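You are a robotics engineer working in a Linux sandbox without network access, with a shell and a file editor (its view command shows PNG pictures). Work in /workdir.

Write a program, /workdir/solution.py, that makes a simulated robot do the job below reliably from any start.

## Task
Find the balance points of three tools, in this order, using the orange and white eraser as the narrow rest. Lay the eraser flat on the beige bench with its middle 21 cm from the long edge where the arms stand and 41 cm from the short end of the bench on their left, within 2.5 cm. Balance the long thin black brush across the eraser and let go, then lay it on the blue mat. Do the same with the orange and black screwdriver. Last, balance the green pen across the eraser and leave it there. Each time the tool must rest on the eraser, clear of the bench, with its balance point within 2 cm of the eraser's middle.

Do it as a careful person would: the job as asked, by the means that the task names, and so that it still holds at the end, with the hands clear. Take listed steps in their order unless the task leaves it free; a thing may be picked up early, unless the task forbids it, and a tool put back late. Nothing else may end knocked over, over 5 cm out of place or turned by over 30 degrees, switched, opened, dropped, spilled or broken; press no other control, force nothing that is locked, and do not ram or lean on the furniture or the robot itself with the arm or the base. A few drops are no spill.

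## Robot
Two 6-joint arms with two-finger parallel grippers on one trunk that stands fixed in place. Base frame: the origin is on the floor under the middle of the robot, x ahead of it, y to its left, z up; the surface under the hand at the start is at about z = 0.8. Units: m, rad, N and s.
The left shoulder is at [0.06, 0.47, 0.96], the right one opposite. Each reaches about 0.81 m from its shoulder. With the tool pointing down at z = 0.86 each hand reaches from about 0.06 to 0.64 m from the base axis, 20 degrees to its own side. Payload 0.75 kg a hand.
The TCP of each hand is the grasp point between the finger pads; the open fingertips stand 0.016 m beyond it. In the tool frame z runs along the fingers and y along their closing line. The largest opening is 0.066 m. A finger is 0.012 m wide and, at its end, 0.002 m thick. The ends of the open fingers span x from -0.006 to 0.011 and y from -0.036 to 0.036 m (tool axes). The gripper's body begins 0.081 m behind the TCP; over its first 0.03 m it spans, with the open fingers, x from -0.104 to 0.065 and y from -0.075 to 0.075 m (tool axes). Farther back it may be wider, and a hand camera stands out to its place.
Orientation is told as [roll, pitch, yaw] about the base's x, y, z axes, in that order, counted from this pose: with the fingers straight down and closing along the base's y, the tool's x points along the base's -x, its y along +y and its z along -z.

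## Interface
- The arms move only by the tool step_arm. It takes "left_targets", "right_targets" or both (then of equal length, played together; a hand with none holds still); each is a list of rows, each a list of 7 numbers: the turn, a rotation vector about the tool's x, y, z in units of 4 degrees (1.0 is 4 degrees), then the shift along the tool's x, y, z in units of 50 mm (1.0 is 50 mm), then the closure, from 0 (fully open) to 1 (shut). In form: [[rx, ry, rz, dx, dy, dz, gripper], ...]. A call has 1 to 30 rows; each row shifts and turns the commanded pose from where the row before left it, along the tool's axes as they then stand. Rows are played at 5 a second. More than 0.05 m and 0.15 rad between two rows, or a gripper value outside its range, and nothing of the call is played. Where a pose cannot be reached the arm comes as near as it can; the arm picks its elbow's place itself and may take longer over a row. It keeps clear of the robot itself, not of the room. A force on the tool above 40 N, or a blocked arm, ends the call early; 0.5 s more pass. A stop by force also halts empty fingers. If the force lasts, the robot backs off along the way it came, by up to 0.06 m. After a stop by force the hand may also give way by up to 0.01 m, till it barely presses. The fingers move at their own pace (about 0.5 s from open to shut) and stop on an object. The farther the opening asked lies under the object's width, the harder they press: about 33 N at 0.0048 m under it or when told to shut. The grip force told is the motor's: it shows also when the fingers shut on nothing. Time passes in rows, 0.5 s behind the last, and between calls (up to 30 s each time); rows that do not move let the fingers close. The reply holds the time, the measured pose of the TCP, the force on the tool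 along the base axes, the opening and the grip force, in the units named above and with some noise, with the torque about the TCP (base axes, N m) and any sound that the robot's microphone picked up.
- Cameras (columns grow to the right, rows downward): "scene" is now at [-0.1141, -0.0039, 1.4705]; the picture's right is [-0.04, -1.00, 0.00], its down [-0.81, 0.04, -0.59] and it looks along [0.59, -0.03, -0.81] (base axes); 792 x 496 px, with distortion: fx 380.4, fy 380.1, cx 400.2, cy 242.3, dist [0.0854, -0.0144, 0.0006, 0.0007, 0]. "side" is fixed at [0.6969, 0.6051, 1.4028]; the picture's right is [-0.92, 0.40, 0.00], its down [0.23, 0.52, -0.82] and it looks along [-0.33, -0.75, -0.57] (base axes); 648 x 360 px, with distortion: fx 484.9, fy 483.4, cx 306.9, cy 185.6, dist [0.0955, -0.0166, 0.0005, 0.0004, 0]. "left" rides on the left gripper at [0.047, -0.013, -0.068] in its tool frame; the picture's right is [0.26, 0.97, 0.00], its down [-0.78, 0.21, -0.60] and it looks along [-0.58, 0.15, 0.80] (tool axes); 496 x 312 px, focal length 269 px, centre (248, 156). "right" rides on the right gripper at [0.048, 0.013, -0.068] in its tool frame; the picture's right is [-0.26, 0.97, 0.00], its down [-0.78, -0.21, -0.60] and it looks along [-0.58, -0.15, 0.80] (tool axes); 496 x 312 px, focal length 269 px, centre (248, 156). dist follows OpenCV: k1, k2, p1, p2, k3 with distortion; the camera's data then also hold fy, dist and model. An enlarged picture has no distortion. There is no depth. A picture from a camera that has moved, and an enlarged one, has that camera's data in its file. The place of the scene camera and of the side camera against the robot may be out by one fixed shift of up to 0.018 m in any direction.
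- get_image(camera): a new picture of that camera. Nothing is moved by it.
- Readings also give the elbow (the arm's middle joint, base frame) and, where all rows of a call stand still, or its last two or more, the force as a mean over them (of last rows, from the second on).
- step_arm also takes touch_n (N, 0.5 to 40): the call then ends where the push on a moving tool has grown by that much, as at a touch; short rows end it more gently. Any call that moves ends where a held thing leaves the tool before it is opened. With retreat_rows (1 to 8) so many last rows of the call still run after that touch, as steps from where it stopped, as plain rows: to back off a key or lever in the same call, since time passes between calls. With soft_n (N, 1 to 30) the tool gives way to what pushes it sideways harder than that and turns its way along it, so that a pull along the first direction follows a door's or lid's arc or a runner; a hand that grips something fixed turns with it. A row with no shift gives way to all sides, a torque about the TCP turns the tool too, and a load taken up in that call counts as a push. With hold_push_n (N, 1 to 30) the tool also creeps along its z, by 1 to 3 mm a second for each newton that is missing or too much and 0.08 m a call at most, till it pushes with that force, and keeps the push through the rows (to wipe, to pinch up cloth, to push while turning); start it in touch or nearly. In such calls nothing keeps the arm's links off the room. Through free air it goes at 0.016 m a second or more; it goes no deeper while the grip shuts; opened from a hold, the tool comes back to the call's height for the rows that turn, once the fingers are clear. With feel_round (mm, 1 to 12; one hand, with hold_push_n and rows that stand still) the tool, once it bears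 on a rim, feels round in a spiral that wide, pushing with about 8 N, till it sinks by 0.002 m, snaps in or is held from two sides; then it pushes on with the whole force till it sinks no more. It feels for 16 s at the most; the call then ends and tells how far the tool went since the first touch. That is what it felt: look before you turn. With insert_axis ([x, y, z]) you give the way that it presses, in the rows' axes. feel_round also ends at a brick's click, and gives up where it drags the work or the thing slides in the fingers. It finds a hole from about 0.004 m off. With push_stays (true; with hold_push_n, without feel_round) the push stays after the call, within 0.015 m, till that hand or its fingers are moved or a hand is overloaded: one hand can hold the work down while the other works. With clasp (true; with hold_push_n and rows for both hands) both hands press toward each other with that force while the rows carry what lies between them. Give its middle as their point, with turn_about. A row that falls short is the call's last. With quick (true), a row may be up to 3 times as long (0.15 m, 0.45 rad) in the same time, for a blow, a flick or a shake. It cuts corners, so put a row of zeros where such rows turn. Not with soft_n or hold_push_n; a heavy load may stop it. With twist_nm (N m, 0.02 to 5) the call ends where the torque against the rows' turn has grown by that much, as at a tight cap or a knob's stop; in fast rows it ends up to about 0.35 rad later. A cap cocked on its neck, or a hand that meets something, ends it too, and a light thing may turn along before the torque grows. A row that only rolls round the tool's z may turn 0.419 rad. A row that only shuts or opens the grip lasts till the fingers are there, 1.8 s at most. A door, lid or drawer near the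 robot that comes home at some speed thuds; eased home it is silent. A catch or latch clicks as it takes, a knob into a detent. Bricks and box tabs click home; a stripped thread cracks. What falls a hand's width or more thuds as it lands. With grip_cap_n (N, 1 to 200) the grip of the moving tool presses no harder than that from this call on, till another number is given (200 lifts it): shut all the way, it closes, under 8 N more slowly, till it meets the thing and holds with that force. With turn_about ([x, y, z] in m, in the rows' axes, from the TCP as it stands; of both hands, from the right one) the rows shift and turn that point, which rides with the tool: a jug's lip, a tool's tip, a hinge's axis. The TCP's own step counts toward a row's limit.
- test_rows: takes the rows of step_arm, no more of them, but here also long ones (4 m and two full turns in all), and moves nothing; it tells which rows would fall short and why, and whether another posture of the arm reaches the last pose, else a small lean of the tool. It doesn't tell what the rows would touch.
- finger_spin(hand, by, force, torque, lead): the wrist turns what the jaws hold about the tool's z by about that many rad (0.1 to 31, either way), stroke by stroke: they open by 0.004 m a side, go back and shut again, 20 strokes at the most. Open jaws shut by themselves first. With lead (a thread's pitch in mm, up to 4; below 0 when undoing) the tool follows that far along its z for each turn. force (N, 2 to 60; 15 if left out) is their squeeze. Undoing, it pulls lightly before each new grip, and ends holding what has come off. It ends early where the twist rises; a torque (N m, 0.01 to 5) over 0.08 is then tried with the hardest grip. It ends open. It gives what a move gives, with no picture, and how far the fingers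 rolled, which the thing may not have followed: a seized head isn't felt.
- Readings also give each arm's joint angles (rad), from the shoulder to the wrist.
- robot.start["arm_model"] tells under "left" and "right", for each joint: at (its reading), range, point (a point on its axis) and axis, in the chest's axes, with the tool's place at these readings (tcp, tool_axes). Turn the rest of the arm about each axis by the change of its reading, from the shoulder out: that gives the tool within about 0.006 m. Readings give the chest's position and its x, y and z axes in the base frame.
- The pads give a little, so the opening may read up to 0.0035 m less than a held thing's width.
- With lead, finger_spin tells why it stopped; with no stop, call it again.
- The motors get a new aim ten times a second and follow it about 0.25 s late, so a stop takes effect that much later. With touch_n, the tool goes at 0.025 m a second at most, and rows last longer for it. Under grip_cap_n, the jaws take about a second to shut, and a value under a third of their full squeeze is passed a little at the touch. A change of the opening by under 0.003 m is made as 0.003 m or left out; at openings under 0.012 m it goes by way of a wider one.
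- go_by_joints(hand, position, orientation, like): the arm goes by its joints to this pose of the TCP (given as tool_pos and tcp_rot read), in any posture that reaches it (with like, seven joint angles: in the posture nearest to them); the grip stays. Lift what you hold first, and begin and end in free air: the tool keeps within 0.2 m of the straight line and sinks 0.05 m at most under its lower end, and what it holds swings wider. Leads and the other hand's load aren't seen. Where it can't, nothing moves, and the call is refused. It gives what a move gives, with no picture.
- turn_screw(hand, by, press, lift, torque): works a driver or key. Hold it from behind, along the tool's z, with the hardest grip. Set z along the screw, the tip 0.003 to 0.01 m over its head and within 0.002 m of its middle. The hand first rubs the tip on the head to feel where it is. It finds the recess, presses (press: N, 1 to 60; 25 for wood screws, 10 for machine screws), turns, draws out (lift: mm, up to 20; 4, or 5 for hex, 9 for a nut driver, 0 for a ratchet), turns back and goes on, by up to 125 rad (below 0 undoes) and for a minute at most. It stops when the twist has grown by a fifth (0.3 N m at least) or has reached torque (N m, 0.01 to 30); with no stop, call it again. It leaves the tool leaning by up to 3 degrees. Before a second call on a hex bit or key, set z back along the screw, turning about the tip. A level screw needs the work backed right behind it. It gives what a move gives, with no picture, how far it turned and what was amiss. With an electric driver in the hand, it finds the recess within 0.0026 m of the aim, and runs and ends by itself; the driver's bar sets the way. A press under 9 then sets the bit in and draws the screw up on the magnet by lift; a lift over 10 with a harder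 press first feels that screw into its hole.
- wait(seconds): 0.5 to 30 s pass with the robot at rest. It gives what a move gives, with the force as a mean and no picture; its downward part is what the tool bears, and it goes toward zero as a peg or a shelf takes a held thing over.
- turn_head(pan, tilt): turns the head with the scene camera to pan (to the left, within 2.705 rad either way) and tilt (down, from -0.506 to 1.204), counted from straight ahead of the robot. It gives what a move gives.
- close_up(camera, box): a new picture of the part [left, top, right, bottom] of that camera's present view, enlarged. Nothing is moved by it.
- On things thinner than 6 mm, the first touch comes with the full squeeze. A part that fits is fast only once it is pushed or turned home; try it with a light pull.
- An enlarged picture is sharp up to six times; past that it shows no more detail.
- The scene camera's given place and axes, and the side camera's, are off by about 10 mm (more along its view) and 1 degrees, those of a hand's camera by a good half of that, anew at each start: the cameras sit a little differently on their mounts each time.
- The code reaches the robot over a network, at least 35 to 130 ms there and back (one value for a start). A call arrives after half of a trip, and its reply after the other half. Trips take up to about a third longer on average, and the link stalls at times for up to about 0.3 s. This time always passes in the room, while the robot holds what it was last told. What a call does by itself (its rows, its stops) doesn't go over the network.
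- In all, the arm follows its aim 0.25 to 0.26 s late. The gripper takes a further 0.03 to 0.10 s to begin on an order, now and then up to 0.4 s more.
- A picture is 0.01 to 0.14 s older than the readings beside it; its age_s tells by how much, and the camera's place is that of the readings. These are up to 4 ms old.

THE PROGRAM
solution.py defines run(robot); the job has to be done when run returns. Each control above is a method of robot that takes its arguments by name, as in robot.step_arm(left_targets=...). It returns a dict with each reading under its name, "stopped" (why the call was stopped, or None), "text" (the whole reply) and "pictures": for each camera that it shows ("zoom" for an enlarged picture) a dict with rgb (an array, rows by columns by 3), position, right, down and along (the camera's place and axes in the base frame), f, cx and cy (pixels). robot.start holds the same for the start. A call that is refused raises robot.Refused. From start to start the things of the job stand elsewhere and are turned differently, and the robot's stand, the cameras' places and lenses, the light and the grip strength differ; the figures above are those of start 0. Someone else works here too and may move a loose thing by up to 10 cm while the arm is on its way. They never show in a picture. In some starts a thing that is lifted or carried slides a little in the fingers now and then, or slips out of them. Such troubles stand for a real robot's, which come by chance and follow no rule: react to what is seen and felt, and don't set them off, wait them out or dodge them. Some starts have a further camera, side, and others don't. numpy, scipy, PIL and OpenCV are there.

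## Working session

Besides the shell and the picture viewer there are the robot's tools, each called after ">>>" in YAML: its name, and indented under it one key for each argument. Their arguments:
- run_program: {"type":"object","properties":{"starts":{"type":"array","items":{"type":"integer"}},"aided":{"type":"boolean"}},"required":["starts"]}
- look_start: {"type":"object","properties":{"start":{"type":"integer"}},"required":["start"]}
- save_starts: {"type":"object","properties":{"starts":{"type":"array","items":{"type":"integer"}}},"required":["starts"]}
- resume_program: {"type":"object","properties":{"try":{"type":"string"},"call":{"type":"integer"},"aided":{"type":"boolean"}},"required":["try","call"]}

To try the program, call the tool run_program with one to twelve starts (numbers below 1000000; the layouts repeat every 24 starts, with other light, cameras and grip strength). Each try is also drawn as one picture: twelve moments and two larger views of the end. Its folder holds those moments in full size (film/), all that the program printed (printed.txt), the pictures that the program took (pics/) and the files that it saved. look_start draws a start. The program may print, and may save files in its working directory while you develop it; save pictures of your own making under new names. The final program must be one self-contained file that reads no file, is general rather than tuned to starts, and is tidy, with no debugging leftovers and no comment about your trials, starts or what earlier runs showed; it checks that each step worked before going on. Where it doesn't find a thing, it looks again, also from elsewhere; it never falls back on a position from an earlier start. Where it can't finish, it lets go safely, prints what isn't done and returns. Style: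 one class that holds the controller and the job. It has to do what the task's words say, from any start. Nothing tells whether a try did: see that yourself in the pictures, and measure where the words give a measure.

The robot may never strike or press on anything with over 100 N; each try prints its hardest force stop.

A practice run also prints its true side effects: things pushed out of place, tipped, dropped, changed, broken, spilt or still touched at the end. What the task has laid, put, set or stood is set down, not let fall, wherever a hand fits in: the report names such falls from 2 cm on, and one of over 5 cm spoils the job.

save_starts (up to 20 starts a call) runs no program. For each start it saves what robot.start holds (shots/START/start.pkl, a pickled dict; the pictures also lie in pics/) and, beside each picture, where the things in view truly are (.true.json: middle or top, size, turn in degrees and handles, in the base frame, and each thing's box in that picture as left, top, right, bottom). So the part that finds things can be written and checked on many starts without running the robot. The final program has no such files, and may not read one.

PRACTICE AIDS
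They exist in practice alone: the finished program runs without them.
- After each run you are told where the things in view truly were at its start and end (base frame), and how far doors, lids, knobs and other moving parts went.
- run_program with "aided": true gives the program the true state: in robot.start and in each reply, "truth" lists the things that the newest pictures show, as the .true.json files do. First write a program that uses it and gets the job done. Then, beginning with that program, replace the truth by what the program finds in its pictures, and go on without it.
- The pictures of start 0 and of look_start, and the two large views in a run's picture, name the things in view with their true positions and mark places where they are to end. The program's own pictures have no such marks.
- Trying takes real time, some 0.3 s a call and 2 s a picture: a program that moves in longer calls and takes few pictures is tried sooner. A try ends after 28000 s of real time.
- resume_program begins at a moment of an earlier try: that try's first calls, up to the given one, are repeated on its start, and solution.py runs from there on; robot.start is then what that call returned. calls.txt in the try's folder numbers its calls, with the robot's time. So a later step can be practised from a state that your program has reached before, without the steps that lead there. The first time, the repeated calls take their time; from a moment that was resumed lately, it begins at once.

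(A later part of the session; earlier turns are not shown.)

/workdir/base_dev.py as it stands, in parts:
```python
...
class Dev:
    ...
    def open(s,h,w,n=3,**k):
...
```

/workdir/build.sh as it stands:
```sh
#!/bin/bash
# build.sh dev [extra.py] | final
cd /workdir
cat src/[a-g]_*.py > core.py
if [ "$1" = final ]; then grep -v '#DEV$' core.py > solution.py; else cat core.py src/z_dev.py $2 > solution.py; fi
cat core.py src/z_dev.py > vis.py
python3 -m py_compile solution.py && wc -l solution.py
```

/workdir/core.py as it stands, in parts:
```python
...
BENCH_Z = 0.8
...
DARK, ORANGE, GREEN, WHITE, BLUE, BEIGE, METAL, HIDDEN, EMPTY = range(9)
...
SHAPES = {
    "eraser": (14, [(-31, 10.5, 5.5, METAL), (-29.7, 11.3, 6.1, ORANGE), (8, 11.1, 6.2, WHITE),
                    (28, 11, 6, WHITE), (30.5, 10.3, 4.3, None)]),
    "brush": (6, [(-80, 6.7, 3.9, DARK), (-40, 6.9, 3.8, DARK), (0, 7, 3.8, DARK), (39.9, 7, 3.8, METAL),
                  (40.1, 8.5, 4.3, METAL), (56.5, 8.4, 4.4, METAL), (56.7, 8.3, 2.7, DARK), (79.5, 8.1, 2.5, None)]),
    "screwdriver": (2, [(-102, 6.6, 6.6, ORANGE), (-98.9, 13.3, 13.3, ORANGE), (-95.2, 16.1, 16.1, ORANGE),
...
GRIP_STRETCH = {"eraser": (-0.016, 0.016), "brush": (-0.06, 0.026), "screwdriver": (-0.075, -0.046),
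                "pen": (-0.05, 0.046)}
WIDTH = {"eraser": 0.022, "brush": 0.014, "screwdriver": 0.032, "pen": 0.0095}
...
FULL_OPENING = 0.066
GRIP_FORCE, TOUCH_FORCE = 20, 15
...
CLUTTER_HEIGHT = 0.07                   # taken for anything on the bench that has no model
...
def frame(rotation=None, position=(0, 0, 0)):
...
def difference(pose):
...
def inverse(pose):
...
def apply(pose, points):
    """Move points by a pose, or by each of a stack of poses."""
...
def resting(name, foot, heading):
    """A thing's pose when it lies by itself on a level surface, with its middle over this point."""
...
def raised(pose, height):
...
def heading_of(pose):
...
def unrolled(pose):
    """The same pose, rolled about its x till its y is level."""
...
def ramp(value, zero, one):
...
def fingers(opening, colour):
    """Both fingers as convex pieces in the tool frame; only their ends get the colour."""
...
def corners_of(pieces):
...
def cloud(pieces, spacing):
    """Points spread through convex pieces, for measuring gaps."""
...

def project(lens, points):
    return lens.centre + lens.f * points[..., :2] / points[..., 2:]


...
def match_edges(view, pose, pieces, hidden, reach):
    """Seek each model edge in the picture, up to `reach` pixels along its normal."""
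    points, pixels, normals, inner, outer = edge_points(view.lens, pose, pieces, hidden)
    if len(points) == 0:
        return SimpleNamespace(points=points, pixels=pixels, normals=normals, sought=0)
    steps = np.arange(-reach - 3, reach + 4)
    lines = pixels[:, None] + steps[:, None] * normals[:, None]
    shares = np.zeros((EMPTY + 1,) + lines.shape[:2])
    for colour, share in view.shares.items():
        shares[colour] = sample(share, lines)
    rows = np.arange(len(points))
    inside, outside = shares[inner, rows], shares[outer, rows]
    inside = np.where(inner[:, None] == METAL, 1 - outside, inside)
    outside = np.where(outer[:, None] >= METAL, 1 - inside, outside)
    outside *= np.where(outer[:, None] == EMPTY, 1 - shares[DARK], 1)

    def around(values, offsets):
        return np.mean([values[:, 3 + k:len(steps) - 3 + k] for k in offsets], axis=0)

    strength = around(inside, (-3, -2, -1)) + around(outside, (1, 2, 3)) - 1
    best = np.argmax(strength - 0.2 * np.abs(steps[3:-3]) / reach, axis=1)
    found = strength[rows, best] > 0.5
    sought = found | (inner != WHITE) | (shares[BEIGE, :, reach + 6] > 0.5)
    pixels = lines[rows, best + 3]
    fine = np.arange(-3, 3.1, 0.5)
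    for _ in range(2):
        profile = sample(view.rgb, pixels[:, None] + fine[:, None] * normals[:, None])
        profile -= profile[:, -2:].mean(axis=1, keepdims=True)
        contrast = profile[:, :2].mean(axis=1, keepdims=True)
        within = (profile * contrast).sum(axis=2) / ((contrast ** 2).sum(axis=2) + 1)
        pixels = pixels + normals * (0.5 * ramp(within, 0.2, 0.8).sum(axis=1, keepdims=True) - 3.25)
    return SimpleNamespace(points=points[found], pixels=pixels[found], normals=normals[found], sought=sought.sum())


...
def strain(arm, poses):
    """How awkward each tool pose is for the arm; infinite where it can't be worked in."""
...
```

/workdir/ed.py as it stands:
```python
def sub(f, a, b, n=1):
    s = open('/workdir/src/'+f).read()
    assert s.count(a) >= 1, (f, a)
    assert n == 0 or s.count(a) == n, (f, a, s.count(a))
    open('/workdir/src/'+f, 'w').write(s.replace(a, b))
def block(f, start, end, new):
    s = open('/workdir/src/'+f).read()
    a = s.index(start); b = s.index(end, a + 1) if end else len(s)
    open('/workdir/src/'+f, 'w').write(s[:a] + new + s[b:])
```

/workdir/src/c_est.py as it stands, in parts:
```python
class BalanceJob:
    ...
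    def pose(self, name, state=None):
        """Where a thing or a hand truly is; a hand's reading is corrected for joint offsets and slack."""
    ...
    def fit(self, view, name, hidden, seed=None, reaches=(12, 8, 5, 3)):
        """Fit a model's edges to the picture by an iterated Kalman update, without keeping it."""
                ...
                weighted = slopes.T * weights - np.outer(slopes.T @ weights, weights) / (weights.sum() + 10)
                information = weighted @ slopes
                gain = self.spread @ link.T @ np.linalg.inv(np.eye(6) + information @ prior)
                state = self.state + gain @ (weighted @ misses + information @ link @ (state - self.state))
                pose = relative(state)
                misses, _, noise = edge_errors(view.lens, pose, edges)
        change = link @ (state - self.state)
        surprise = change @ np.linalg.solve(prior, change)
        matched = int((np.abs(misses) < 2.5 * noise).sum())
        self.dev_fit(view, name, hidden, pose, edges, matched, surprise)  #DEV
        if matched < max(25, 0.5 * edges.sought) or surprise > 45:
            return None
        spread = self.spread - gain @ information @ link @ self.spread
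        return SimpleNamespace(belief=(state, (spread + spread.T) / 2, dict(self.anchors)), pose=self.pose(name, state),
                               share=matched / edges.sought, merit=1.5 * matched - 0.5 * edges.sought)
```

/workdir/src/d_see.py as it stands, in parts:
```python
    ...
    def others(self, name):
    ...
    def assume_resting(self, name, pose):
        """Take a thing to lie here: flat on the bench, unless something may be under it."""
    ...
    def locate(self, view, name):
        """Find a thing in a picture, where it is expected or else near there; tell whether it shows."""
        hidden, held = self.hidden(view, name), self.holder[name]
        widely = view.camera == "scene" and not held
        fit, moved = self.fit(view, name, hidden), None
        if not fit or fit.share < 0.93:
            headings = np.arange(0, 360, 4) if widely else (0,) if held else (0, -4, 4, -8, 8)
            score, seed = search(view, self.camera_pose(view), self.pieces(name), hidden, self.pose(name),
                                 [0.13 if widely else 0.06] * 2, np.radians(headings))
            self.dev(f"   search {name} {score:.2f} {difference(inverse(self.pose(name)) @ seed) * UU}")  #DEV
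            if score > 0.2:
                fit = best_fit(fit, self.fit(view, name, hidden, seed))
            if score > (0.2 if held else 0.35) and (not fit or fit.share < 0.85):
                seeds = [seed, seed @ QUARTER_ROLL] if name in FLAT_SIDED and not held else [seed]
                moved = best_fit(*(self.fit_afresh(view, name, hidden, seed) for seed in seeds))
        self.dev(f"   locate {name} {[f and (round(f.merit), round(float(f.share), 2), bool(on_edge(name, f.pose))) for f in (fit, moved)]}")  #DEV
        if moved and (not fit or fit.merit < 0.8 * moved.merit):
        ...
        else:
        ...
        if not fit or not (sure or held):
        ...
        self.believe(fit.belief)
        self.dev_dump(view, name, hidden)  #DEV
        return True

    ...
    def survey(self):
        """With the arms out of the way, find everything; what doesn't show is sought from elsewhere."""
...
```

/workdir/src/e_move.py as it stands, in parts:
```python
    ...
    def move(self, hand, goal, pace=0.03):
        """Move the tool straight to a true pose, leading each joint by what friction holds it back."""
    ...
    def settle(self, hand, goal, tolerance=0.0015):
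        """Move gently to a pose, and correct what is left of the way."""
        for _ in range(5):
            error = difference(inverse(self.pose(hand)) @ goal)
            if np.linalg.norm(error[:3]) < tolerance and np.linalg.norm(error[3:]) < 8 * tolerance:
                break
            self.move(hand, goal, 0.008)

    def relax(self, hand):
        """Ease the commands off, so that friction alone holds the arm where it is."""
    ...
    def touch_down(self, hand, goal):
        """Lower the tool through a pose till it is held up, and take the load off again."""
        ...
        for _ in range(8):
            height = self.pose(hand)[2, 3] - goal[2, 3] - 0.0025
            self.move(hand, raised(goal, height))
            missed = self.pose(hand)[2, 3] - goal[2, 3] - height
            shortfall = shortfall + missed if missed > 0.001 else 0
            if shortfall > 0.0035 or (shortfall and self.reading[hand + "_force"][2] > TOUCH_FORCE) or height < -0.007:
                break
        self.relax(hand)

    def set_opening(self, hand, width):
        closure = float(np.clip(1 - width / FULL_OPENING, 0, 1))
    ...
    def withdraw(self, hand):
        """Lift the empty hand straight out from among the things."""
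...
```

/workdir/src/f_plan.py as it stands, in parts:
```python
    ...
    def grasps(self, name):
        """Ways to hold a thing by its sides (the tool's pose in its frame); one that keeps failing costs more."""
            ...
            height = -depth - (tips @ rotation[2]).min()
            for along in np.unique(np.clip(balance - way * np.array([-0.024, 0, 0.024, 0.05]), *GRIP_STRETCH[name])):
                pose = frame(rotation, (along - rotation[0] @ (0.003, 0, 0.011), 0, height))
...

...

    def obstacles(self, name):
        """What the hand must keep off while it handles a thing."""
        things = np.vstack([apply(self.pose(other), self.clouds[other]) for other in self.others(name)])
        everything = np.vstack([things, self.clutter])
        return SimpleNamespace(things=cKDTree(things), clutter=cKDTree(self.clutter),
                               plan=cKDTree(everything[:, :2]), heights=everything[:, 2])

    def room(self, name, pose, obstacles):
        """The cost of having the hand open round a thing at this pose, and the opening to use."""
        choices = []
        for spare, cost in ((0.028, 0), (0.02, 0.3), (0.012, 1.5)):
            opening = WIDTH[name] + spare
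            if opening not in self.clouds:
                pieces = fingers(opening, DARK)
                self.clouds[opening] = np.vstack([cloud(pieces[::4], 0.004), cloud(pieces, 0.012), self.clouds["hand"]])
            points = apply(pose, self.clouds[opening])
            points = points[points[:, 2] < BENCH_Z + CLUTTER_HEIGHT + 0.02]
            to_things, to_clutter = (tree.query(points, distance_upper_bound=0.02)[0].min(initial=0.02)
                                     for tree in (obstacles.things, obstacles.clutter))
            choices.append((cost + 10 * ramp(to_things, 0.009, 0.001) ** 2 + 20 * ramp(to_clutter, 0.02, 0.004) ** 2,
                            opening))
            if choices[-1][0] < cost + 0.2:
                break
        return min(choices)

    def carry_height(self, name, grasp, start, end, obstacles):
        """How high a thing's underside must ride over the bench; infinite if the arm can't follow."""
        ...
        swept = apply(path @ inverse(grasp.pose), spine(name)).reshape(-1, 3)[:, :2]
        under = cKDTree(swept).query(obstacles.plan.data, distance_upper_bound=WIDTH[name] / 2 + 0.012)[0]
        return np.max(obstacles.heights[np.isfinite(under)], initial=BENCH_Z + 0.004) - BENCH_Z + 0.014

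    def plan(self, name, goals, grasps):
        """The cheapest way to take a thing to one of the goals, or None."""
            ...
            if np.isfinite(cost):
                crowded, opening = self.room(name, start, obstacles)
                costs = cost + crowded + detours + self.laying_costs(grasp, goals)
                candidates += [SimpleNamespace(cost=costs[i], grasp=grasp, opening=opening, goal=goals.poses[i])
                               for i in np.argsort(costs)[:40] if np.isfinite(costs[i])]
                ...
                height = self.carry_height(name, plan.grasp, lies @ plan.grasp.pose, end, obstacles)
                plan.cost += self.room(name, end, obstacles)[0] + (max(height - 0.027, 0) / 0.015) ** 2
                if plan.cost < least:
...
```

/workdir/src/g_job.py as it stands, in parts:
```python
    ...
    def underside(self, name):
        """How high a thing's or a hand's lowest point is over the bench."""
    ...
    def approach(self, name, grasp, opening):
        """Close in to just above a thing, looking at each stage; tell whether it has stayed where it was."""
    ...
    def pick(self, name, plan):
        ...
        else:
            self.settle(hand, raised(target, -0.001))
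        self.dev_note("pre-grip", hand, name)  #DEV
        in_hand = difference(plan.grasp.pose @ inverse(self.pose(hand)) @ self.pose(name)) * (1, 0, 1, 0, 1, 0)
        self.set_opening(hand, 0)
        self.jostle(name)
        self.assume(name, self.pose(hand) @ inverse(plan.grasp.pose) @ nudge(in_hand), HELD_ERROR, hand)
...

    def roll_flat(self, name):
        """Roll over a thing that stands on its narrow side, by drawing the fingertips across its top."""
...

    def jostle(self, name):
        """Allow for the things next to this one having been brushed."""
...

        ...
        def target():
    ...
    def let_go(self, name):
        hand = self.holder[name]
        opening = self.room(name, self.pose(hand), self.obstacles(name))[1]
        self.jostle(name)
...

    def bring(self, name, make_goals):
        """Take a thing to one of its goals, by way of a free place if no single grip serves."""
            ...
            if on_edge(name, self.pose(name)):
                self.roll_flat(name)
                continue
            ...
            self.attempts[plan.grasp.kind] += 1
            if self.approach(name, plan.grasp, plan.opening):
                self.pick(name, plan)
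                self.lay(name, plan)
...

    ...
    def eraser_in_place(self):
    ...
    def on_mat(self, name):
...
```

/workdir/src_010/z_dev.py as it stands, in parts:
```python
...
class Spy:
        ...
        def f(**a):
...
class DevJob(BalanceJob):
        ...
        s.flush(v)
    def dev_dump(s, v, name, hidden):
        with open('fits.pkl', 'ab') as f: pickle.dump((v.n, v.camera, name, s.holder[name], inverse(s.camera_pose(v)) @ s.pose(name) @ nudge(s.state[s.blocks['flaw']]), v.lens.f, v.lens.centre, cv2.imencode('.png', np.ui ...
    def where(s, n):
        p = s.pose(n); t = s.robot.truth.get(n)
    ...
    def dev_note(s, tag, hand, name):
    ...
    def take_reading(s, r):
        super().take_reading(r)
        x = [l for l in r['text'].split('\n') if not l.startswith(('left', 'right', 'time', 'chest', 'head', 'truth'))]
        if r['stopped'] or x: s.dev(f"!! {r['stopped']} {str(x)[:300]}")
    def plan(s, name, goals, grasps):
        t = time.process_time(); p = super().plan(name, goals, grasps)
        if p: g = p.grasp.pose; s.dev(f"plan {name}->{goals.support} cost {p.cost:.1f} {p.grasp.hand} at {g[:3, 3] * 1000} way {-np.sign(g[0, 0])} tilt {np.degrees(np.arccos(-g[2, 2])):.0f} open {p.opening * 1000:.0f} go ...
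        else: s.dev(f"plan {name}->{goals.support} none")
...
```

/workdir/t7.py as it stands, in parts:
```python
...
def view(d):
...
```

View /tmp/m.jpg

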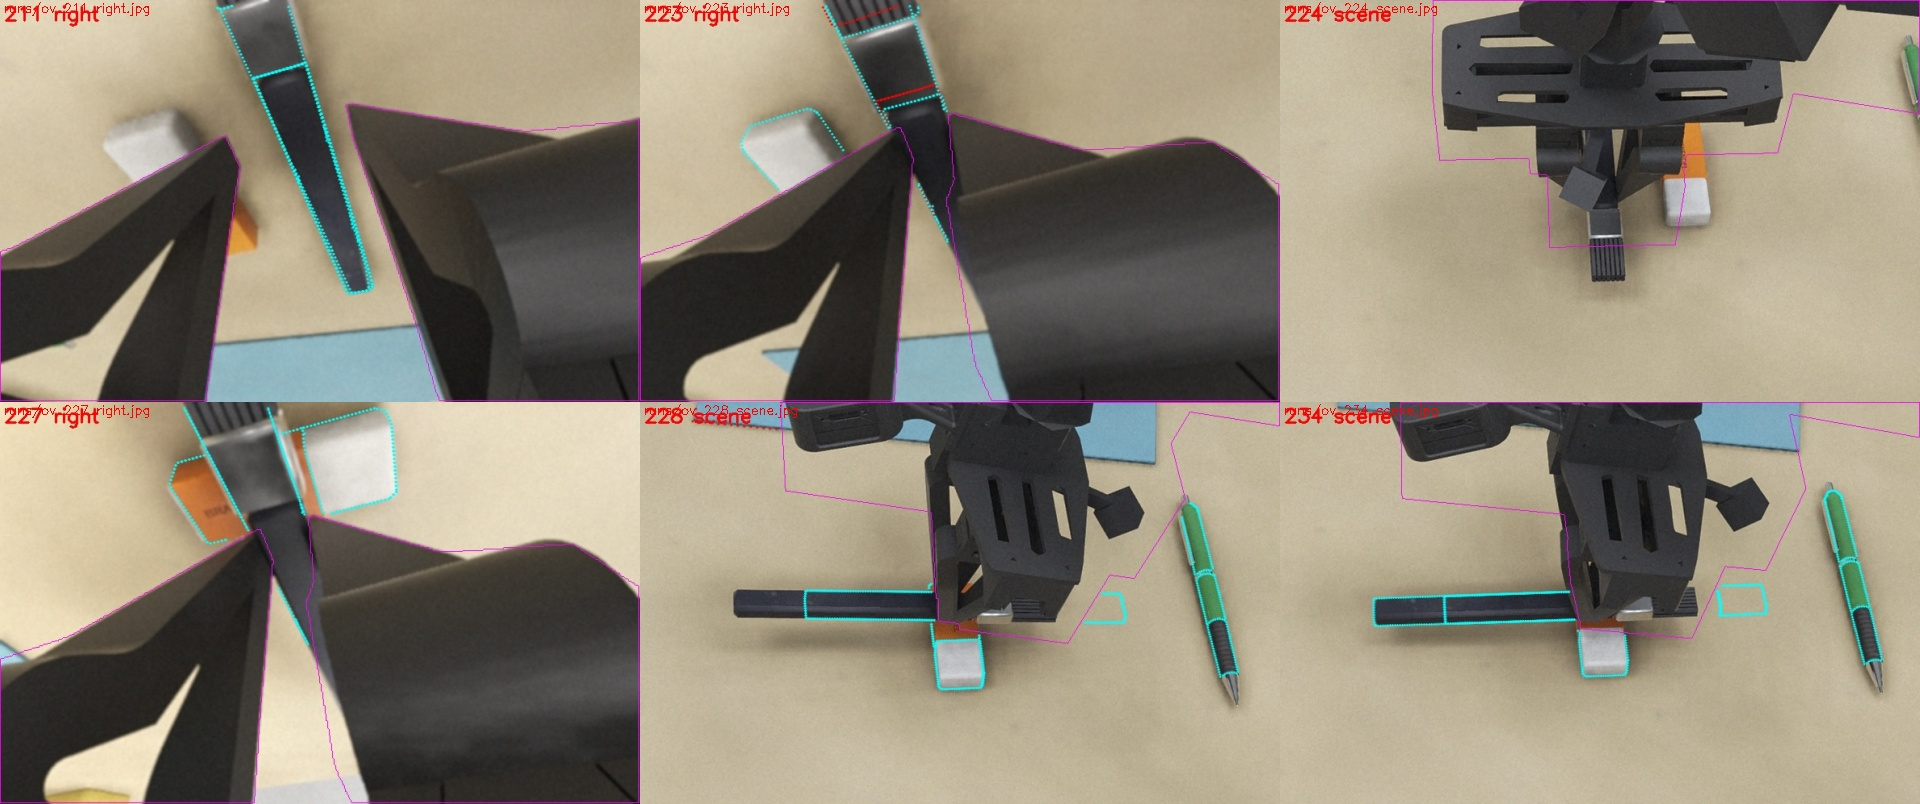

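```bash
cd /workdir && python3 - <<'E'
from ed import *
# vision
sub('b_geom.py','''        return SimpleNamespace(points=points, pixels=pixels, normals=normals, sought=0)
''','''        return SimpleNamespace(points=points)
''')
sub('b_geom.py','''    sought = found | (inner != WHITE) | (shares[BEIGE, :, reach + 6] > 0.5)
''','''    faint = (inner == WHITE) & (shares[BEIGE, :, reach + 6] < 0.5) | np.isin([inner, outer], (DARK, METAL)).all(axis=0)
    sought = found | ~faint
    lengthwise = project(view.lens, apply(pose, points + (0.001, 0, 0))) - pixels
    worth = 1 + 3 * (lengthwise * normals).sum(axis=1) ** 2 / ((lengthwise ** 2).sum(axis=1) + 1e-9)
''')
sub('b_geom.py','''    return SimpleNamespace(points=points[found], pixels=pixels[found], normals=normals[found], sought=sought.sum())
''','''    return SimpleNamespace(points=points[found], pixels=pixels[found], normals=normals[found], worth=worth[found],
                           sought=sought.sum(), full_worth=worth[sought].sum())
''')
sub('b_geom.py','''    """Seek each model edge in the picture, up to `reach` pixels along its normal."""''',
'''    """Seek each model edge up to `reach` pixels along its normal; the few crosswise ones are worth more."""''')
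sub('c_est.py','''        matched = int((np.abs(misses) < 2.5 * noise).sum())
''','''        hits = np.abs(misses) < 2.5 * noise
        matched, worth = hits.sum(), edges.worth[hits].sum()
''')
sub('c_est.py','''share=matched / edges.sought, merit=1.5 * matched - 0.5 * edges.sought)''','''share=matched / edges.sought, merit=1.5 * worth - 0.5 * edges.full_worth,
                               whole=worth / edges.full_worth)''')
sub('d_see.py','if not fit or fit.share < 0.93:','if not fit or fit.whole < 0.93:')
sub('d_see.py','(not fit or fit.share < 0.85):','(not fit or fit.whole < 0.85):')
sub('d_see.py','round(float(f.share), 2),','round(float(f.share), 2), round(float(f.whole), 2),')
# room
sub('b_geom.py','''def project(lens, points):''','''def clearance(name, points):
    """How far points (in a thing's frame) keep off it at least; below zero, how deep they are in it."""
    xs, widths, heights = np.array([station[:3] for station in SHAPES[name][1]]).T / 1000
    x, y, z = points.T
    beyond = [xs[0] - x, x - xs[-1], np.abs(y) - np.interp(x, xs, widths), np.abs(z) - np.interp(x, xs, heights)]
    return np.max(beyond, axis=0).min(initial=np.inf)


def project(lens, points):''')
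block('f_plan.py','    def obstacles(self, name):','    def carry_height(','''    def obstacles(self, name):
        """What the hand must keep off while it handles a thing."""
        poses = {other: self.pose(other) for other in self.others(name)}
        everything = np.vstack([apply(pose, self.clouds[other]) for other, pose in poses.items()] + [self.clutter])
        return SimpleNamespace(things=poses, clutter=cKDTree(self.clutter), points=everything)

    def room(self, name, pose, obstacles):
        """The cost of having the hand open round a thing at this pose, and the opening to use."""
        choices = []
        for spare, cost in ((0.028, 0), (0.02, 0.3), (0.012, 1.5), (0.008, 3)):
            opening = WIDTH[name] + spare
            if opening not in self.clouds:
                pieces = fingers(opening, DARK)
                self.clouds[opening] = np.vstack([cloud(pieces[::4], 0.003), cloud(pieces, 0.012), self.clouds["hand"]])
            points = apply(pose, self.clouds[opening])
            points = points[points[:, 2] < BENCH_Z + CLUTTER_HEIGHT + 0.02]
            to_things = min(clearance(other, apply(inverse(lies), points)) for other, lies in obstacles.things.items())
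            to_clutter = obstacles.clutter.query(points, distance_upper_bound=0.02)[0].min(initial=0.02)
            crowded = 10 * ramp(to_things, 0.007, -0.001) ** 2 + 3000 * max(-to_things, 0)
            choices.append((cost + crowded + 20 * ramp(to_clutter, 0.02, 0.004) ** 2, opening, to_things))
            if choices[-1][0] < cost + 0.2:
                break
        return SimpleNamespace(**dict(zip(("cost", "opening", "clearance"), min(choices))))

''')
sub('f_plan.py','''            choices.append((cost + crowded + 20 * ramp(to_clutter, 0.02, 0.004) ** 2, opening, to_things))
            if choices[-1][0] < cost + 0.2:
                break
        return SimpleNamespace(**dict(zip(("cost", "opening", "clearance"), min(choices))))
''','''            crowded += 20 * ramp(to_clutter, 0.02, 0.004) ** 2
            choices.append(SimpleNamespace(cost=cost + crowded, opening=opening, clearance=to_things))
            if crowded < 0.2:
                break
        return min(choices, key=lambda choice: choice.cost)
''')
sub('f_plan.py','''"""The cost of having the hand open round a thing at this pose, and the opening to use."""''','''"""The best opening for the hand round a thing at this pose, with its cost and its clearance."""''')
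sub('f_plan.py','''cKDTree(swept).query(obstacles.plan.data,''','''cKDTree(swept).query(obstacles.points[:, :2],''')
sub('f_plan.py','''obstacles.heights[np.isfinite(under)]''','''obstacles.points[np.isfinite(under), 2]''')
sub('f_plan.py','''                crowded, opening = self.room(name, start, obstacles)
                costs = cost + crowded + detours''','''                room = self.room(name, start, obstacles)
                costs = cost + room.cost + detours''')
sub('f_plan.py','grasp=grasp, opening=opening,','grasp=grasp, room=room,')
sub('f_plan.py','self.room(name, end, obstacles)[0]','self.room(name, end, obstacles).cost')
sub('f_plan.py','np.unique(np.clip(balance - way * np.array([-0.024, 0, 0.024, 0.05]), *GRIP_STRETCH[name]))','np.unique(np.clip(balance + np.array([-0.05, -0.024, 0, 0.024, 0.05]), *GRIP_STRETCH[name]))')
sub('g_job.py','self.obstacles(name))[1]','self.obstacles(name)).opening')
sub('g_job.py','''            if self.approach(name, plan.grasp, plan.opening):
''','''            if plan.room.clearance < -0.0025:
                self.draw_aside(name)
            elif self.approach(name, plan.grasp, plan.room.opening):
''')
sub('g_job.py','self.roll_flat(name)','self.draw_aside(name)')
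block('g_job.py','    def roll_flat(','    def jostle(','''    def draw_aside(self, name):
        """Draw the fingertips across a thing's top, which parts it from its neighbours or rolls it off its edge."""
        lies = unrolled(self.pose(name))

        def space(push):
            edges = apply(inverse(self.pose("bench")) @ push, lies[:3, 3])[:2] * (1, -1)
            return min(*edges - 0.02, *(self.gap(name, push @ lies, other) for other in self.others(name)))

        grasp = min(self.grasps(name), key=lambda it: it.cost + strain(self.arms[it.hand], lies[None] @ it.pose)[0])
        push = max((frame(None, side * max(WIDTH[name], 0.014) * lies[:3, 1]) for side in (-1, 1)), key=space)
        hand = grasp.hand
        if self.approach(name, grasp, FULL_OPENING):
            height = apply(self.pose(name), corners_of(self.solids[name]))[:, 2].max() - BENCH_Z
            top = unrolled(self.pose(name)) @ grasp.pose
            top[2, 3] = self.pose(hand)[2, 3] - self.underside(hand) + height
            self.move(hand, raised(top, 0.03))
            self.set_opening(hand, 0)
            self.touch_down(hand, top)
            self.dev_note("on top", hand, name)  #DEV
            self.move(hand, push @ raised(self.pose(hand), -0.004), 0.003)
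            self.dev_note("rolled", hand, name)  #DEV
            self.assume_resting(name, push @ lies)
            self.survey()

''')
sub('g_job.py','''        self.dev_note("pre-grip", hand, name)  #DEV
''','''        self.dev_note("pre-grip", hand, name)  #DEV
        if self.pose(hand)[2, 3] > target[2, 3] + 0.007:
            raise RuntimeError(f"the fingers don't get down beside the {name}")
''')
sub('e_move.py','''        """Move gently to a pose, and correct what is left of the way."""
        for _ in range(5):
            error = difference(inverse(self.pose(hand)) @ goal)
            if np.linalg.norm(error[:3]) < tolerance and np.linalg.norm(error[3:]) < 8 * tolerance:
                break
            self.move(hand, goal, 0.008)
''','''        """Move gently to a pose, and correct what is left of the way unless the tool is held up."""
        for _ in range(5):
            error = difference(inverse(self.pose(hand)) @ goal)
            if np.linalg.norm(error[:3]) < tolerance and np.linalg.norm(error[3:]) < 8 * tolerance:
                break
            self.move(hand, goal, 0.008)
            if self.held_up(hand, goal):
                break

    def held_up(self, hand, goal):
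        return self.pose(hand)[2, 3] > goal[2, 3] + 0.001 and self.reading[hand + "_force"][2] > TOUCH_FORCE
''')
block('e_move.py','''            height = self.pose(hand)[2, 3] - goal[2, 3] - 0.0025''','''        self.relax(hand)

    def set_op''','''            height = self.pose(hand)[2, 3] - goal[2, 3] - 0.0025
            self.move(hand, raised(goal, height))
            missed = self.pose(hand)[2, 3] - goal[2, 3] - height
            shortfall = shortfall + missed if missed > 0.001 else 0
            if shortfall > 0.0035 or self.held_up(hand, raised(goal, height)) or height < -0.007:
                break
''')
# dev: record looks
block('z_dev.py','    def dev_dump(','    def where(','''    def dev_dump(s, v, name, hidden): pass
    def locate(s, v, name):
        if s.robot.truth.get(name, {}).get('n') == s.robot.n:
            D = {k: x for k, x in s.__dict__.items() if k in ('angles', 'mounts', 'arms', 'state', 'spread', 'anchors', 'holder', 'blocks')}
            D['reading'] = {k: x for k, x in s.reading.items() if k not in ('pictures', 'truth')}
            with open('looks.pkl', 'ab') as f: pickle.dump((v.n, v.camera, name, D, v.lens, v.told, cv2.imencode('.png', np.uint8(v.rgb))[1], s.robot.truth), f)
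        return super().locate(v, name)
''')
sub('z_dev.py',"'head', 'truth'))","'head', 'truth', 'stops so'))")
sub('d_see.py','        self.dev_dump(view, name, hidden)  #DEV\n','')
E
cat > x_tmp.py <<'E'
# fault injection, chosen by layout: lay a thing hard beside another
_init=DevJob.__init__
def _i(s,r):
    _init(s,r); e=s.robot.truth['eraser']['centre']
    s.todo={0.393:[('eraser','brush',0,.001,0),('pen','eraser',0,.002,2)],0.368:[('screwdriver','eraser',.06,.002,1)],0.251:[('brush','eraser',0,.003,0.5),('screwdriver','eraser',.06,.007,1)]}.get(e[0],[]); print('MODE',s.todo)
DevJob.__init__=_i
_ns=DevJob.next_step
def shove(s,name,other,dx,gap):
    side=np.sign(apply(inverse(s.pose(other)),s.pose(name)[:3,3])[1])
    def goals(n,extra=.012):
        p=apply(unrolled(s.pose(other)),(dx,side*((WIDTH[name]+WIDTH[other])/2+gap+extra),0))
        return SimpleNamespace(support='bench',poses=np.array([resting(name,(*p[:2],BENCH_Z),heading_of(s.pose(other)))]),costs=np.zeros(1))
    lg=s.let_go
    def let_go(n):
        h=s.holder[n]; 
        if s.gap(n,s.pose(n),other)>.03: return lg(n)
        s.todo.pop(0); want=goals(n,0).poses[0]; d=want[:3,3]-s.pose(n)[:3,3]; d[2]=0; u=d/np.linalg.norm(d); P=s.pose(h)
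        s.assume_resting(n,s.pose(n)); s.set_opening(h,WIDTH[n]+.006); s.move(h,raised(P,.04),.01); s.set_opening(h,0)
        Q=frame(None,-u*(WIDTH[n]/2+.014))@P; s.move(h,raised(Q,.04)); s.settle(h,raised(Q,.002))
        s.move(h,frame(None,d+u*(.014-{'brush':.0045,'pen':.0035,'eraser':.006,'screwdriver':.007}[n]))@raised(Q,.002),.002); s.assume_resting(n,want); s.withdraw(h)
    s.let_go=let_go
    try: s.bring(name,goals)
    finally: del s.let_go
    print('SHOVED',name,round(1000*s.gap(name,s.pose(name),other),1))
def ns(s):
    if s.todo:
        name,other,dx,gap,when=s.todo[0]
        if when==0 or s.eraser_in_place() and len([n for n in s.balanced if s.on_mat(n)])==int(when): return (lambda: shove(s,name,other,dx,gap)),
    return _ns(s)
DevJob.next_step=ns
E
./build.sh dev x_tmp.py; awk 'length>120' core.py | grep -v DEV; cat t6.py | head -40; time python3 t6.py 0 1 2 2>&1 | cut -c1-170
```

```text
1490 solution.py
# offline planning check on the saved layouts
from vis import *
import json,glob,sys
os.chdir('/workdir/pics')
class P(DevJob):
    def dev(s,t): print('  ',t)
for st in map(int,sys.argv[1:]):
    start=pickle.load(open(f'../shots/{st}/start.pkl','rb')); T=[]
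    for f in glob.glob(f'../shots/{st}/pics/*.true.json'): T+=json.load(open(f))['things']
    J=P(SimpleNamespace(start=dict(start,truth=T),Refused=None)); T=J.robot.truth
    if any(n not in T for n in THINGS): print(st,'missing',[n for n in THINGS if n not in T]); continue
    for n in THINGS: J.assume(n,lying(T[n]['centre'],np.radians(T[n]['yaw'])),LYING_ERROR)
    yL=T['bench']['centre'][1]; J.clutter=box(np.arange(.48,.8,.01),yL-.785+np.arange(-.15,.131,.01),np.linspace(.8,.87,8))
    print(st,'yL',yL,'mat',T['mat']['centre'],T['mat']['yaw'])
    def pick(n,p): return True
    def lay(n,p):
        J.assume(n,p.goal,LYING_ERROR)
        if p.support=='mat': print('      inset',J.mat_inset(apply(p.goal,spine(n))).min().round(3),J.mat_inset(p.goal[:3,3]).round(3))
    J.pick=pick; J.approach=lambda *a:True; J.hover=lambda *a:0; J.lay=lay; J.look=lambda c,*n:list(n); J.robot.wait=lambda **k:start; J.take_reading=lambda r:0; J.robot.truth={}
    for i in range(12):
        s=J.next_step()
        if not s: break
        try: s[0](*s[1:])
        except Setback as e: print(e); break
0 yL 0.30999999999999994 mat [0.662, -0.111, 0.801] 80.0
Traceback (most recent call last):
  File "/workdir/t6.py", line 23, in <module>
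    try: s[0](*s[1:])
         ~~~~^^^^^^^^
  File "/workdir/vis.py", line 1253, in bring
    plan = direct = self.plan(name, goals, grasps)
                    ~~~~~~~~~^^^^^^^^^^^^^^^^^^^^^
  File "/workdir/vis.py", line 1444, in plan
    if p: g = p.grasp.pose; s.dev(f"plan {name}->{goals.support} cost {p.cost:.1f} {p.grasp.hand} at {g[:3, 3] * 1000} way {-np.sign(g[0, 0])} tilt {np.degrees(np.arccos(
                                                                                                                                                                          
AttributeError: 'types.SimpleNamespace' object has no attribute 'opening'

During handling of the above exception, another exception occurred:

Traceback (most recent call last):
  File "/workdir/t6.py", line 24, in <module>
    except Setback as e: print(e); break
           ^^^^^^^
NameError: name 'Setback' is not defined
real	0m0.656s
user	0m0.646s
sys	0m0.108s
```

```bash
cd /workdir && sed -i 's/except Setback/except RuntimeError/' t6.py && python3 - <<'E'
from ed import *
sub('z_dev.py','open {p.opening * 1000:.0f}','open {p.room.opening * 1000:.0f} clear {p.room.clearance * 1000:.0f}')
E
./build.sh dev x_tmp.py; time python3 t6.py 0 1 2 3 4 5 6 7 8 9 10 11 2>&1 | sed 's/  */ /g' | cut -c1-125 | grep -v "^The\|BAL"
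```

```text
1490 solution.py
0 yL 0.30999999999999994 mat [0.662, -0.111, 0.801] 80.0
 plan eraser->bench cost 0.5 right at [-3. 0. 9.9] way -1.0 tilt 0 open 50 clear 29 goal [ 420. -100. 806.1] h180 q [[1.39, 0
 plan brush->eraser cost 1.4 right at [22. 0. 12.7] way -1.0 tilt 10 open 42 clear 33 goal [ 420. -101. 816.6] h-90 q [[0.97,
 plan brush->mat cost 7.7 right at [30. 0. 13.2] way -1.0 tilt 36 open 42 clear 9 goal [635.9 -86.1 806.9] h-145 q [[1.59, 0.
 plan brush->bench cost 8.0 right at [22. 0. 12.7] way -1.0 tilt 10 open 42 clear 6 goal [335. 40. 804.4] h-90 q [[1.31, 0.16
 inset 0.014 0.07
 plan screwdriver->eraser cost 12.5 left at [-78.1 0. 8.8] way 1.0 tilt 31 open 60 clear 210 goal [ 420. -117. 824.9] h-90 q 
 plan screwdriver->bench cost 1.1 left at [-49. 0. 7.] way -1.0 tilt 0 open 60 clear 210 goal [310. 40. 812.7] h90 q [[1.62, 
 plan screwdriver->eraser cost 0.7 right at [-67. 0. 7.] way 1.0 tilt 0 open 60 clear 47 goal [420. -83. 824.9] h90 q [[1.06,
 plan screwdriver->mat cost 3.8 right at [-71.9 0. 8.8] way 1.0 tilt 25 open 60 clear 35 goal [ 656.8 -140.5 815.2] h35 q [[1
 inset 0.028 0.1
 plan pen->eraser cost 1.0 right at [21. 0. 11.] way -1.0 tilt 0 open 38 clear 64 goal [ 420. -100. 817.2] h-90 q [[1.53, 0.0
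1 yL 0.26 mat [0.624, -0.1, 0.801] 153.0
 plan eraser->bench cost 0.4 right at [-3. 0. 9.9] way -1.0 tilt 0 open 50 clear 38 goal [ 420. -150. 806.1] h180 q [[1.25, 0
 plan brush->eraser cost 1.9 right at [22. 0. 12.7] way -1.0 tilt 10 open 42 clear 73 goal [ 420. -151. 816.6] h-90 q [[0.94,
 plan brush->mat cost 5.8 right at [29.1 0. 13.4] way -1.0 tilt 31 open 42 clear 9 goal [ 650.6 -136. 806.9] h-162 q [[1.66, 
 inset 0.024 0.08
 plan screwdriver->eraser none
 plan screwdriver->bench cost 1.2 left at [-49. 0. 7.] way -1.0 tilt 0 open 60 clear 309 goal [310. 50. 812.7] h90 q [[1.45, 
 plan screwdriver->eraser cost 0.9 right at [-67. 0. 7.] way 1.0 tilt 0 open 60 clear 72 goal [ 420. -133. 824.9] h90 q [[1.0
 plan screwdriver->mat cost 3.4 right at [-75.5 0. 8.7] way 1.0 tilt 18 open 60 clear 41 goal [597.3 -86.4 815.2] h18 q [[1.6
 inset 0.028 0.1
 plan pen->eraser cost 1.2 right at [21. 0. 11.] way -1.0 tilt 0 open 38 clear 144 goal [ 420. -150. 817.2] h-90 q [[2.39, -0
2 yL 0.30999999999999994 mat [0.673, -0.186, 0.801] 8.0
 plan eraser->bench cost 3.5 right at [16.5 0. 11.6] way -1.0 tilt 18 open 34 clear 6 goal [ 420. -100. 806.1] h180 q [[0.95,
 plan brush->eraser cost 7.1 left at [30. 0. 13.2] way -1.0 tilt 36 open 42 clear 22 goal [420. -99. 816.6] h90 q [[1.25, 0.7
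 plan brush->bench cost 1.9 left at [22. 0. 12.7] way -1.0 tilt 10 open 42 clear 27 goal [310. -20. 804.4] h90 q [[0.91, 0.15
 plan brush->eraser cost 0.6 right at [-22. 0. 11.6] way 1.0 tilt 0 open 42 clear 37 goal [420. -99. 816.6] h90 q [[1.21, 0.0
 plan brush->mat cost 3.7 right at [-26.9 0. 13.4] way 1.0 tilt 25 open 42 clear 6 goal [ 641.9 -180.3 806.9] h23 q [[1.48, 0
 inset 0.023 0.09
 plan screwdriver->eraser cost 13.1 left at [-76.9 0. 8.8] way 1.0 tilt 25 open 60 clear 142 goal [ 420. -117. 824.9] h-90 q 
 plan screwdriver->bench cost 2.5 left at [-49. 0. 7.] way -1.0 tilt 0 open 60 clear 142 goal [310. 40. 812.7] h90 q [[1.38, 
 plan screwdriver->eraser cost 2.1 right at [-67. 0. 7.] way 1.0 tilt 0 open 60 clear 47 goal [420. -83. 824.9] h90 q [[1.05,
 plan screwdriver->mat cost 4.6 right at [-70.5 0. 8.7] way 1.0 tilt 18 open 60 clear 36 goal [ 677.2 -215.7 815.2] h23 q [[1
 inset 0.031 0.07
 plan pen->eraser cost 0.9 right at [21. 0. 11.] way -1.0 tilt 0 open 38 clear 57 goal [ 420. -100. 817.2] h-90 q [[1.53, 0.0
3 yL 0.30999999999999994 mat [0.584, -0.167, 0.801] -87.0
 plan eraser->bench cost 0.3 right at [-3. 0. 9.9] way -1.0 tilt 0 open 50 clear 19 goal [ 420. -100. 806.1] h180 q [[1.08, -
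 plan brush->eraser cost 1.1 right at [20. 0. 11.6] way -1.0 tilt 0 open 42 clear 35 goal [ 420. -101. 816.6] h-90 q [[1.01, 
 plan brush->mat cost 3.3 right at [27.9 0. 13.4] way -1.0 tilt 25 open 42 clear 9 goal [ 615.5 -195.4 806.9] h-117 q [[1.49,
 inset 0.03 0.07
 plan screwdriver->eraser none
 plan screwdriver->bench cost 1.9 left at [-45.5 0. 8.7] way -1.0 tilt 18 open 60 clear 98 goal [310. 10. 812.7] h90 q [[0.99
 plan screwdriver->eraser cost 0.4 right at [-43. 0. 7.] way 1.0 tilt 0 open 60 clear 43 goal [420. -83. 824.9] h90 q [[1.09,
 plan screwdriver->mat cost 1.0 right at [-43. 0. 7.] way 1.0 tilt 0 open 60 clear 12 goal [ 514.1 -170.7 815.2] h93 q [[1.18
 inset 0.028 0.03
 plan pen->eraser cost 1.1 right at [21. 0. 11.] way -1.0 tilt 0 open 38 clear 102 goal [ 420. -100. 817.2] h-90 q [[1.9, 0.0
4 missing ['mat']
5 yL 0.30999999999999994 mat [0.611, -0.197, 0.801] -1.0
 plan pen->bench cost 0.3 right at [-3. 0. 11.] way -1.0 tilt 0 open 38 clear 60 goal [ 385. -260. 805.] h180 q [[1.6, 0.0, 0
 plan eraser->bench cost 0.5 right at [-3. 0. 9.9] way -1.0 tilt 0 open 50 clear 44 goal [ 420. -100. 806.1] h180 q [[1.41, 0
 plan brush->eraser cost 1.7 right at [22. 0. 12.7] way -1.0 tilt 10 open 42 clear 95 goal [ 420. -101. 816.6] h-90 q [[0.97,
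 plan brush->mat cost 1.8 right at [25. 0. 12.7] way -1.0 tilt 10 open 42 clear 9 goal [ 571.5 -166.3 806.9] h-151 q [[1.32, 
 inset 0.021 0.07
 plan screwdriver->eraser cost 12.4 left at [-71.9 0. 8.8] way 1.0 tilt 25 open 60 clear 272 goal [ 420. -117. 824.9] h-90 q 
 plan screwdriver->bench cost 1.3 left at [-49. 0. 7.] way -1.0 tilt 0 open 60 clear 271 goal [310. 40. 812.7] h90 q [[1.45, 
 plan screwdriver->eraser cost 0.7 right at [-67. 0. 7.] way 1.0 tilt 0 open 60 clear 47 goal [420. -83. 824.9] h90 q [[1.06,
 plan screwdriver->mat cost 1.4 right at [-45. 0. 8.1] way 1.0 tilt 10 open 60 clear 12 goal [ 600.7 -216.8 815.2] h29 q [[1.
 inset 0.029 0.08
 plan pen->eraser cost 1.0 right at [21. 0. 11.] way -1.0 tilt 0 open 38 clear 73 goal [ 420. -100. 817.2] h-90 q [[1.81, 0.0
6 yL 0.26 mat [0.624, -0.147, 0.801] 3.0
 plan eraser->bench cost 0.7 right at [-3. 0. 9.9] way -1.0 tilt 0 open 50 clear 35 goal [ 420. -150. 806.1] h180 q [[1.28, -
 plan brush->eraser cost 6.0 right at [27.9 0. 13.4] way -1.0 tilt 25 open 42 clear 56 goal [ 420. -151. 816.6] h-90 q [[0.79
 plan brush->mat cost 5.0 right at [23.5 0. 13.3] way -1.0 tilt 18 open 42 clear 6 goal [ 552. -110.7 806.9] h-132 q [[1.55, 
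 inset 0.003 0.06
 plan screwdriver->eraser cost 14.5 left at [-79.8 0. 8.3] way 1.0 tilt 40 open 60 clear 190 goal [ 420. -167. 824.9] h-90 q 
 plan screwdriver->bench cost 1.1 left at [-49. 0. 7.] way -1.0 tilt 0 open 60 clear 257 goal [310. 50. 812.7] h90 q [[1.58, 
 plan screwdriver->eraser cost 0.9 right at [-67. 0. 7.] way 1.0 tilt 0 open 60 clear 72 goal [ 420. -133. 824.9] h90 q [[1.0
 plan screwdriver->mat cost 1.9 right at [-69. 0. 8.1] way 1.0 tilt 10 open 60 clear 33 goal [ 594. -148.6 815.2] h48 q [[1.5
 inset 0.028 0.1
 plan pen->eraser cost 1.1 right at [21. 0. 11.] way -1.0 tilt 0 open 38 clear 100 goal [ 420. -150. 817.2] h-90 q [[1.81, 0.
7 yL 0.30999999999999994 mat [0.624, -0.127, 0.801] 113.0
 plan eraser->bench cost 0.7 right at [-3. 0. 9.9] way -1.0 tilt 0 open 50 clear 11 goal [ 420. -100. 806.1] h180 q [[1.08, 0
 plan brush->eraser cost 1.0 right at [20. 0. 11.6] way -1.0 tilt 0 open 42 clear 105 goal [ 420. -101. 816.6] h-90 q [[1.34,
 plan brush->mat cost 4.0 right at [27.9 0. 13.4] way -1.0 tilt 25 open 42 clear 9 goal [ 663.1 -219.1 806.9] h-157 q [[1.49,
 inset 0.02 0.03
 plan screwdriver->eraser none
 plan screwdriver->bench cost 2.0 left at [-45.5 0. 8.7] way -1.0 tilt 18 open 60 clear 203 goal [310. 10. 812.7] h90 q [[1.0
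 plan screwdriver->eraser cost 0.4 right at [-43. 0. 7.] way 1.0 tilt 0 open 60 clear 43 goal [420. -83. 824.9] h90 q [[1.09,
 plan screwdriver->mat cost 4.6 right at [-76.9 0. 8.8] way 1.0 tilt 25 open 60 clear 40 goal [612.3 -99.4 815.2] h68 q [[1.5
 inset 0.028 0.1
 plan pen->eraser cost 1.2 right at [21. 0. 11.] way -1.0 tilt 0 open 38 clear 149 goal [ 420. -100. 817.2] h-90 q [[2.25, 0.
8 yL 0.30999999999999994 mat [0.747, -0.129, 0.801] 84.0
 plan eraser->bench cost 0.7 right at [-3. 0. 9.9] way -1.0 tilt 0 open 50 clear 121 goal [ 420. -100. 806.1] h180 q [[1.49, 
 plan brush->eraser cost 6.9 left at [30. 0. 13.2] way -1.0 tilt 36 open 42 clear 20 goal [420. -99. 816.6] h90 q [[1.03, 0.7
 plan brush->mat cost 14.3 right at [-54.1 0. 13.4] way 1.0 tilt 31 open 42 clear 32 goal [ 718.7 -206.5 806.9] h24 q [[1.61,
 plan brush->bench cost 14.2 right at [-22. 0. 11.6] way 1.0 tilt 0 open 42 clear 7 goal [ 510. -170. 804.4] h90 q [[1.16, 0.
 inset 0.01 0.05
 plan screwdriver->eraser none
 plan screwdriver->bench cost 1.1 left at [-49. 0. 7.] way -1.0 tilt 0 open 60 clear 146 goal [310. 40. 812.7] h90 q [[1.2, 0
 plan screwdriver->eraser cost 0.7 right at [-67. 0. 7.] way 1.0 tilt 0 open 60 clear 47 goal [420. -83. 824.9] h90 q [[1.06,
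 plan screwdriver->mat cost 13.3 right at [-79.8 0. 8.3] way 1.0 tilt 40 open 60 clear 39 goal [ 746. -138.9 815.2] h24 q [[1
 plan screwdriver->bench cost 12.7 right at [-43. 0. 7.] way 1.0 tilt 0 open 60 clear 12 goal [ 510. -170. 812.7] h90 q [[1.1
 inset 0.012 0.1
 plan pen->eraser cost 1.1 right at [21. 0. 11.] way -1.0 tilt 0 open 38 clear 99 goal [ 420. -100. 817.2] h-90 q [[2.17, 0.0
9 yL 0.20999999999999996 mat [0.661, -0.164, 0.801] 89.0
 plan eraser->bench cost 0.6 right at [-3. 0. 9.9] way -1.0 tilt 0 open 50 clear 78 goal [ 420. -200. 806.1] h180 q [[1.59, 0
 plan brush->eraser cost 3.9 right at [26.5 0. 13.3] way -1.0 tilt 18 open 42 clear 44 goal [ 420. -201. 816.6] h-90 q [[0.83
 plan brush->mat cost 5.6 right at [29.1 0. 13.4] way -1.0 tilt 31 open 42 clear 9 goal [ 641.5 -133.7 806.9] h-136 q [[1.76,
 inset 0.024 0.08
 plan screwdriver->eraser none
 plan screwdriver->bench cost 1.1 left at [-49. 0. 7.] way -1.0 tilt 0 open 60 clear 227 goal [285. 30. 812.7] h90 q [[1.12, 
 plan screwdriver->eraser cost 0.7 right at [-43. 0. 7.] way 1.0 tilt 0 open 60 clear 113 goal [ 420. -183. 824.9] h90 q [[1.
 plan screwdriver->mat cost 3.7 right at [-75.5 0. 8.7] way 1.0 tilt 18 open 60 clear 41 goal [ 660.5 -194. 815.2] h44 q [[1.
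 inset 0.028 0.1
 plan pen->eraser cost 1.5 right at [23. 0. 12.1] way -1.0 tilt 10 open 38 clear 134 goal [ 420. -200. 817.2] h-90 q [[1.9, -
10 yL 0.41 mat [0.614, 0.103, 0.801] -89.0
 plan eraser->bench cost 2.8 left at [16.5 0. 11.6] way -1.0 tilt 18 open 50 clear 81 goal [420. 0. 806.1] h180 q [[1.52, 0.3
 plan brush->eraser cost 2.7 left at [25. 0. 12.7] way -1.0 tilt 10 open 42 clear 39 goal [420. 1. 816.6] h90 q [[2.11, 0.23,
 plan brush->mat cost 4.1 left at [29.1 0. 13.4] way -1.0 tilt 31 open 42 clear 9 goal [594.5 72.7 806.9] h136 q [[1.23, -0.6
 inset 0.024 0.08
 plan screwdriver->eraser cost 5.9 left at [-44.1 0. 8.8] way -1.0 tilt 25 open 60 clear 129 goal [420. 17. 824.9] h90 q [[1.
 plan screwdriver->mat cost 7.4 left at [-42. 0. 8.6] way -1.0 tilt 36 open 60 clear 11 goal [603.3 142.8 815.2] h136 q [[1.0
 plan screwdriver->bench cost 5.8 right at [-69. 0. 8.1] way 1.0 tilt 10 open 60 clear 33 goal [335. 80. 812.7] h60 q [[1.01,
 inset 0.018 0.09
 plan pen->eraser cost 2.7 right at [23. 0. 12.1] way -1.0 tilt 10 open 38 clear 135 goal [420. 0. 817.2] h-90 q [[2.05, -0.2
11 yL 0.30999999999999994 mat [0.621, -0.099, 0.801] 1.0
 plan pen->bench cost 0.3 right at [-3. 0. 11.] way -1.0 tilt 0 open 38 clear 35 goal [ 385. -260. 805.] h180 q [[1.48, 0.0, 
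 plan eraser->bench cost 0.4 right at [-3. 0. 9.9] way -1.0 tilt 0 open 50 clear 59 goal [ 420. -100. 806.1] h180 q [[1.6, -0
 plan brush->eraser cost 10.6 left at [29.1 0. 13.4] way -1.0 tilt 31 open 42 clear 33 goal [420. -99. 816.6] h90 q [[2.01, 0
 plan brush->bench cost 2.0 left at [-2. 0. 12.7] way -1.0 tilt 10 open 42 clear 27 goal [285. -50. 804.4] h90 q [[1.84, 0.23
 plan brush->eraser cost 0.6 right at [-22. 0. 11.6] way 1.0 tilt 0 open 42 clear 54 goal [420. -99. 816.6] h90 q [[1.41, 0.0
 plan brush->mat cost 6.3 right at [-52.9 0. 13.4] way 1.0 tilt 25 open 42 clear 32 goal [ 661.7 -138.3 806.9] h31 q [[1.55, 
 inset 0.02 0.06
 plan screwdriver->eraser none
 plan screwdriver->bench cost 1.1 left at [-47. 0. 8.1] way -1.0 tilt 10 open 60 clear 102 goal [310. 10. 812.7] h90 q [[1.16
 plan screwdriver->eraser cost 0.4 right at [-43. 0. 7.] way 1.0 tilt 0 open 60 clear 43 goal [420. -83. 824.9] h90 q [[1.09,
 plan screwdriver->mat cost 2.3 right at [-70.5 0. 8.7] way 1.0 tilt 18 open 60 clear 36 goal [591. -99.5 815.2] h46 q [[1.49
 inset 0.028 0.1
 plan pen->eraser cost 1.0 right at [21. 0. 11.] way -1.0 tilt 0 open 38 clear 73 goal [ 420. -100. 817.2] h-90 q [[1.81, -0.
real	0m21.981s
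user	0m21.538s
sys	0m0.237s
```

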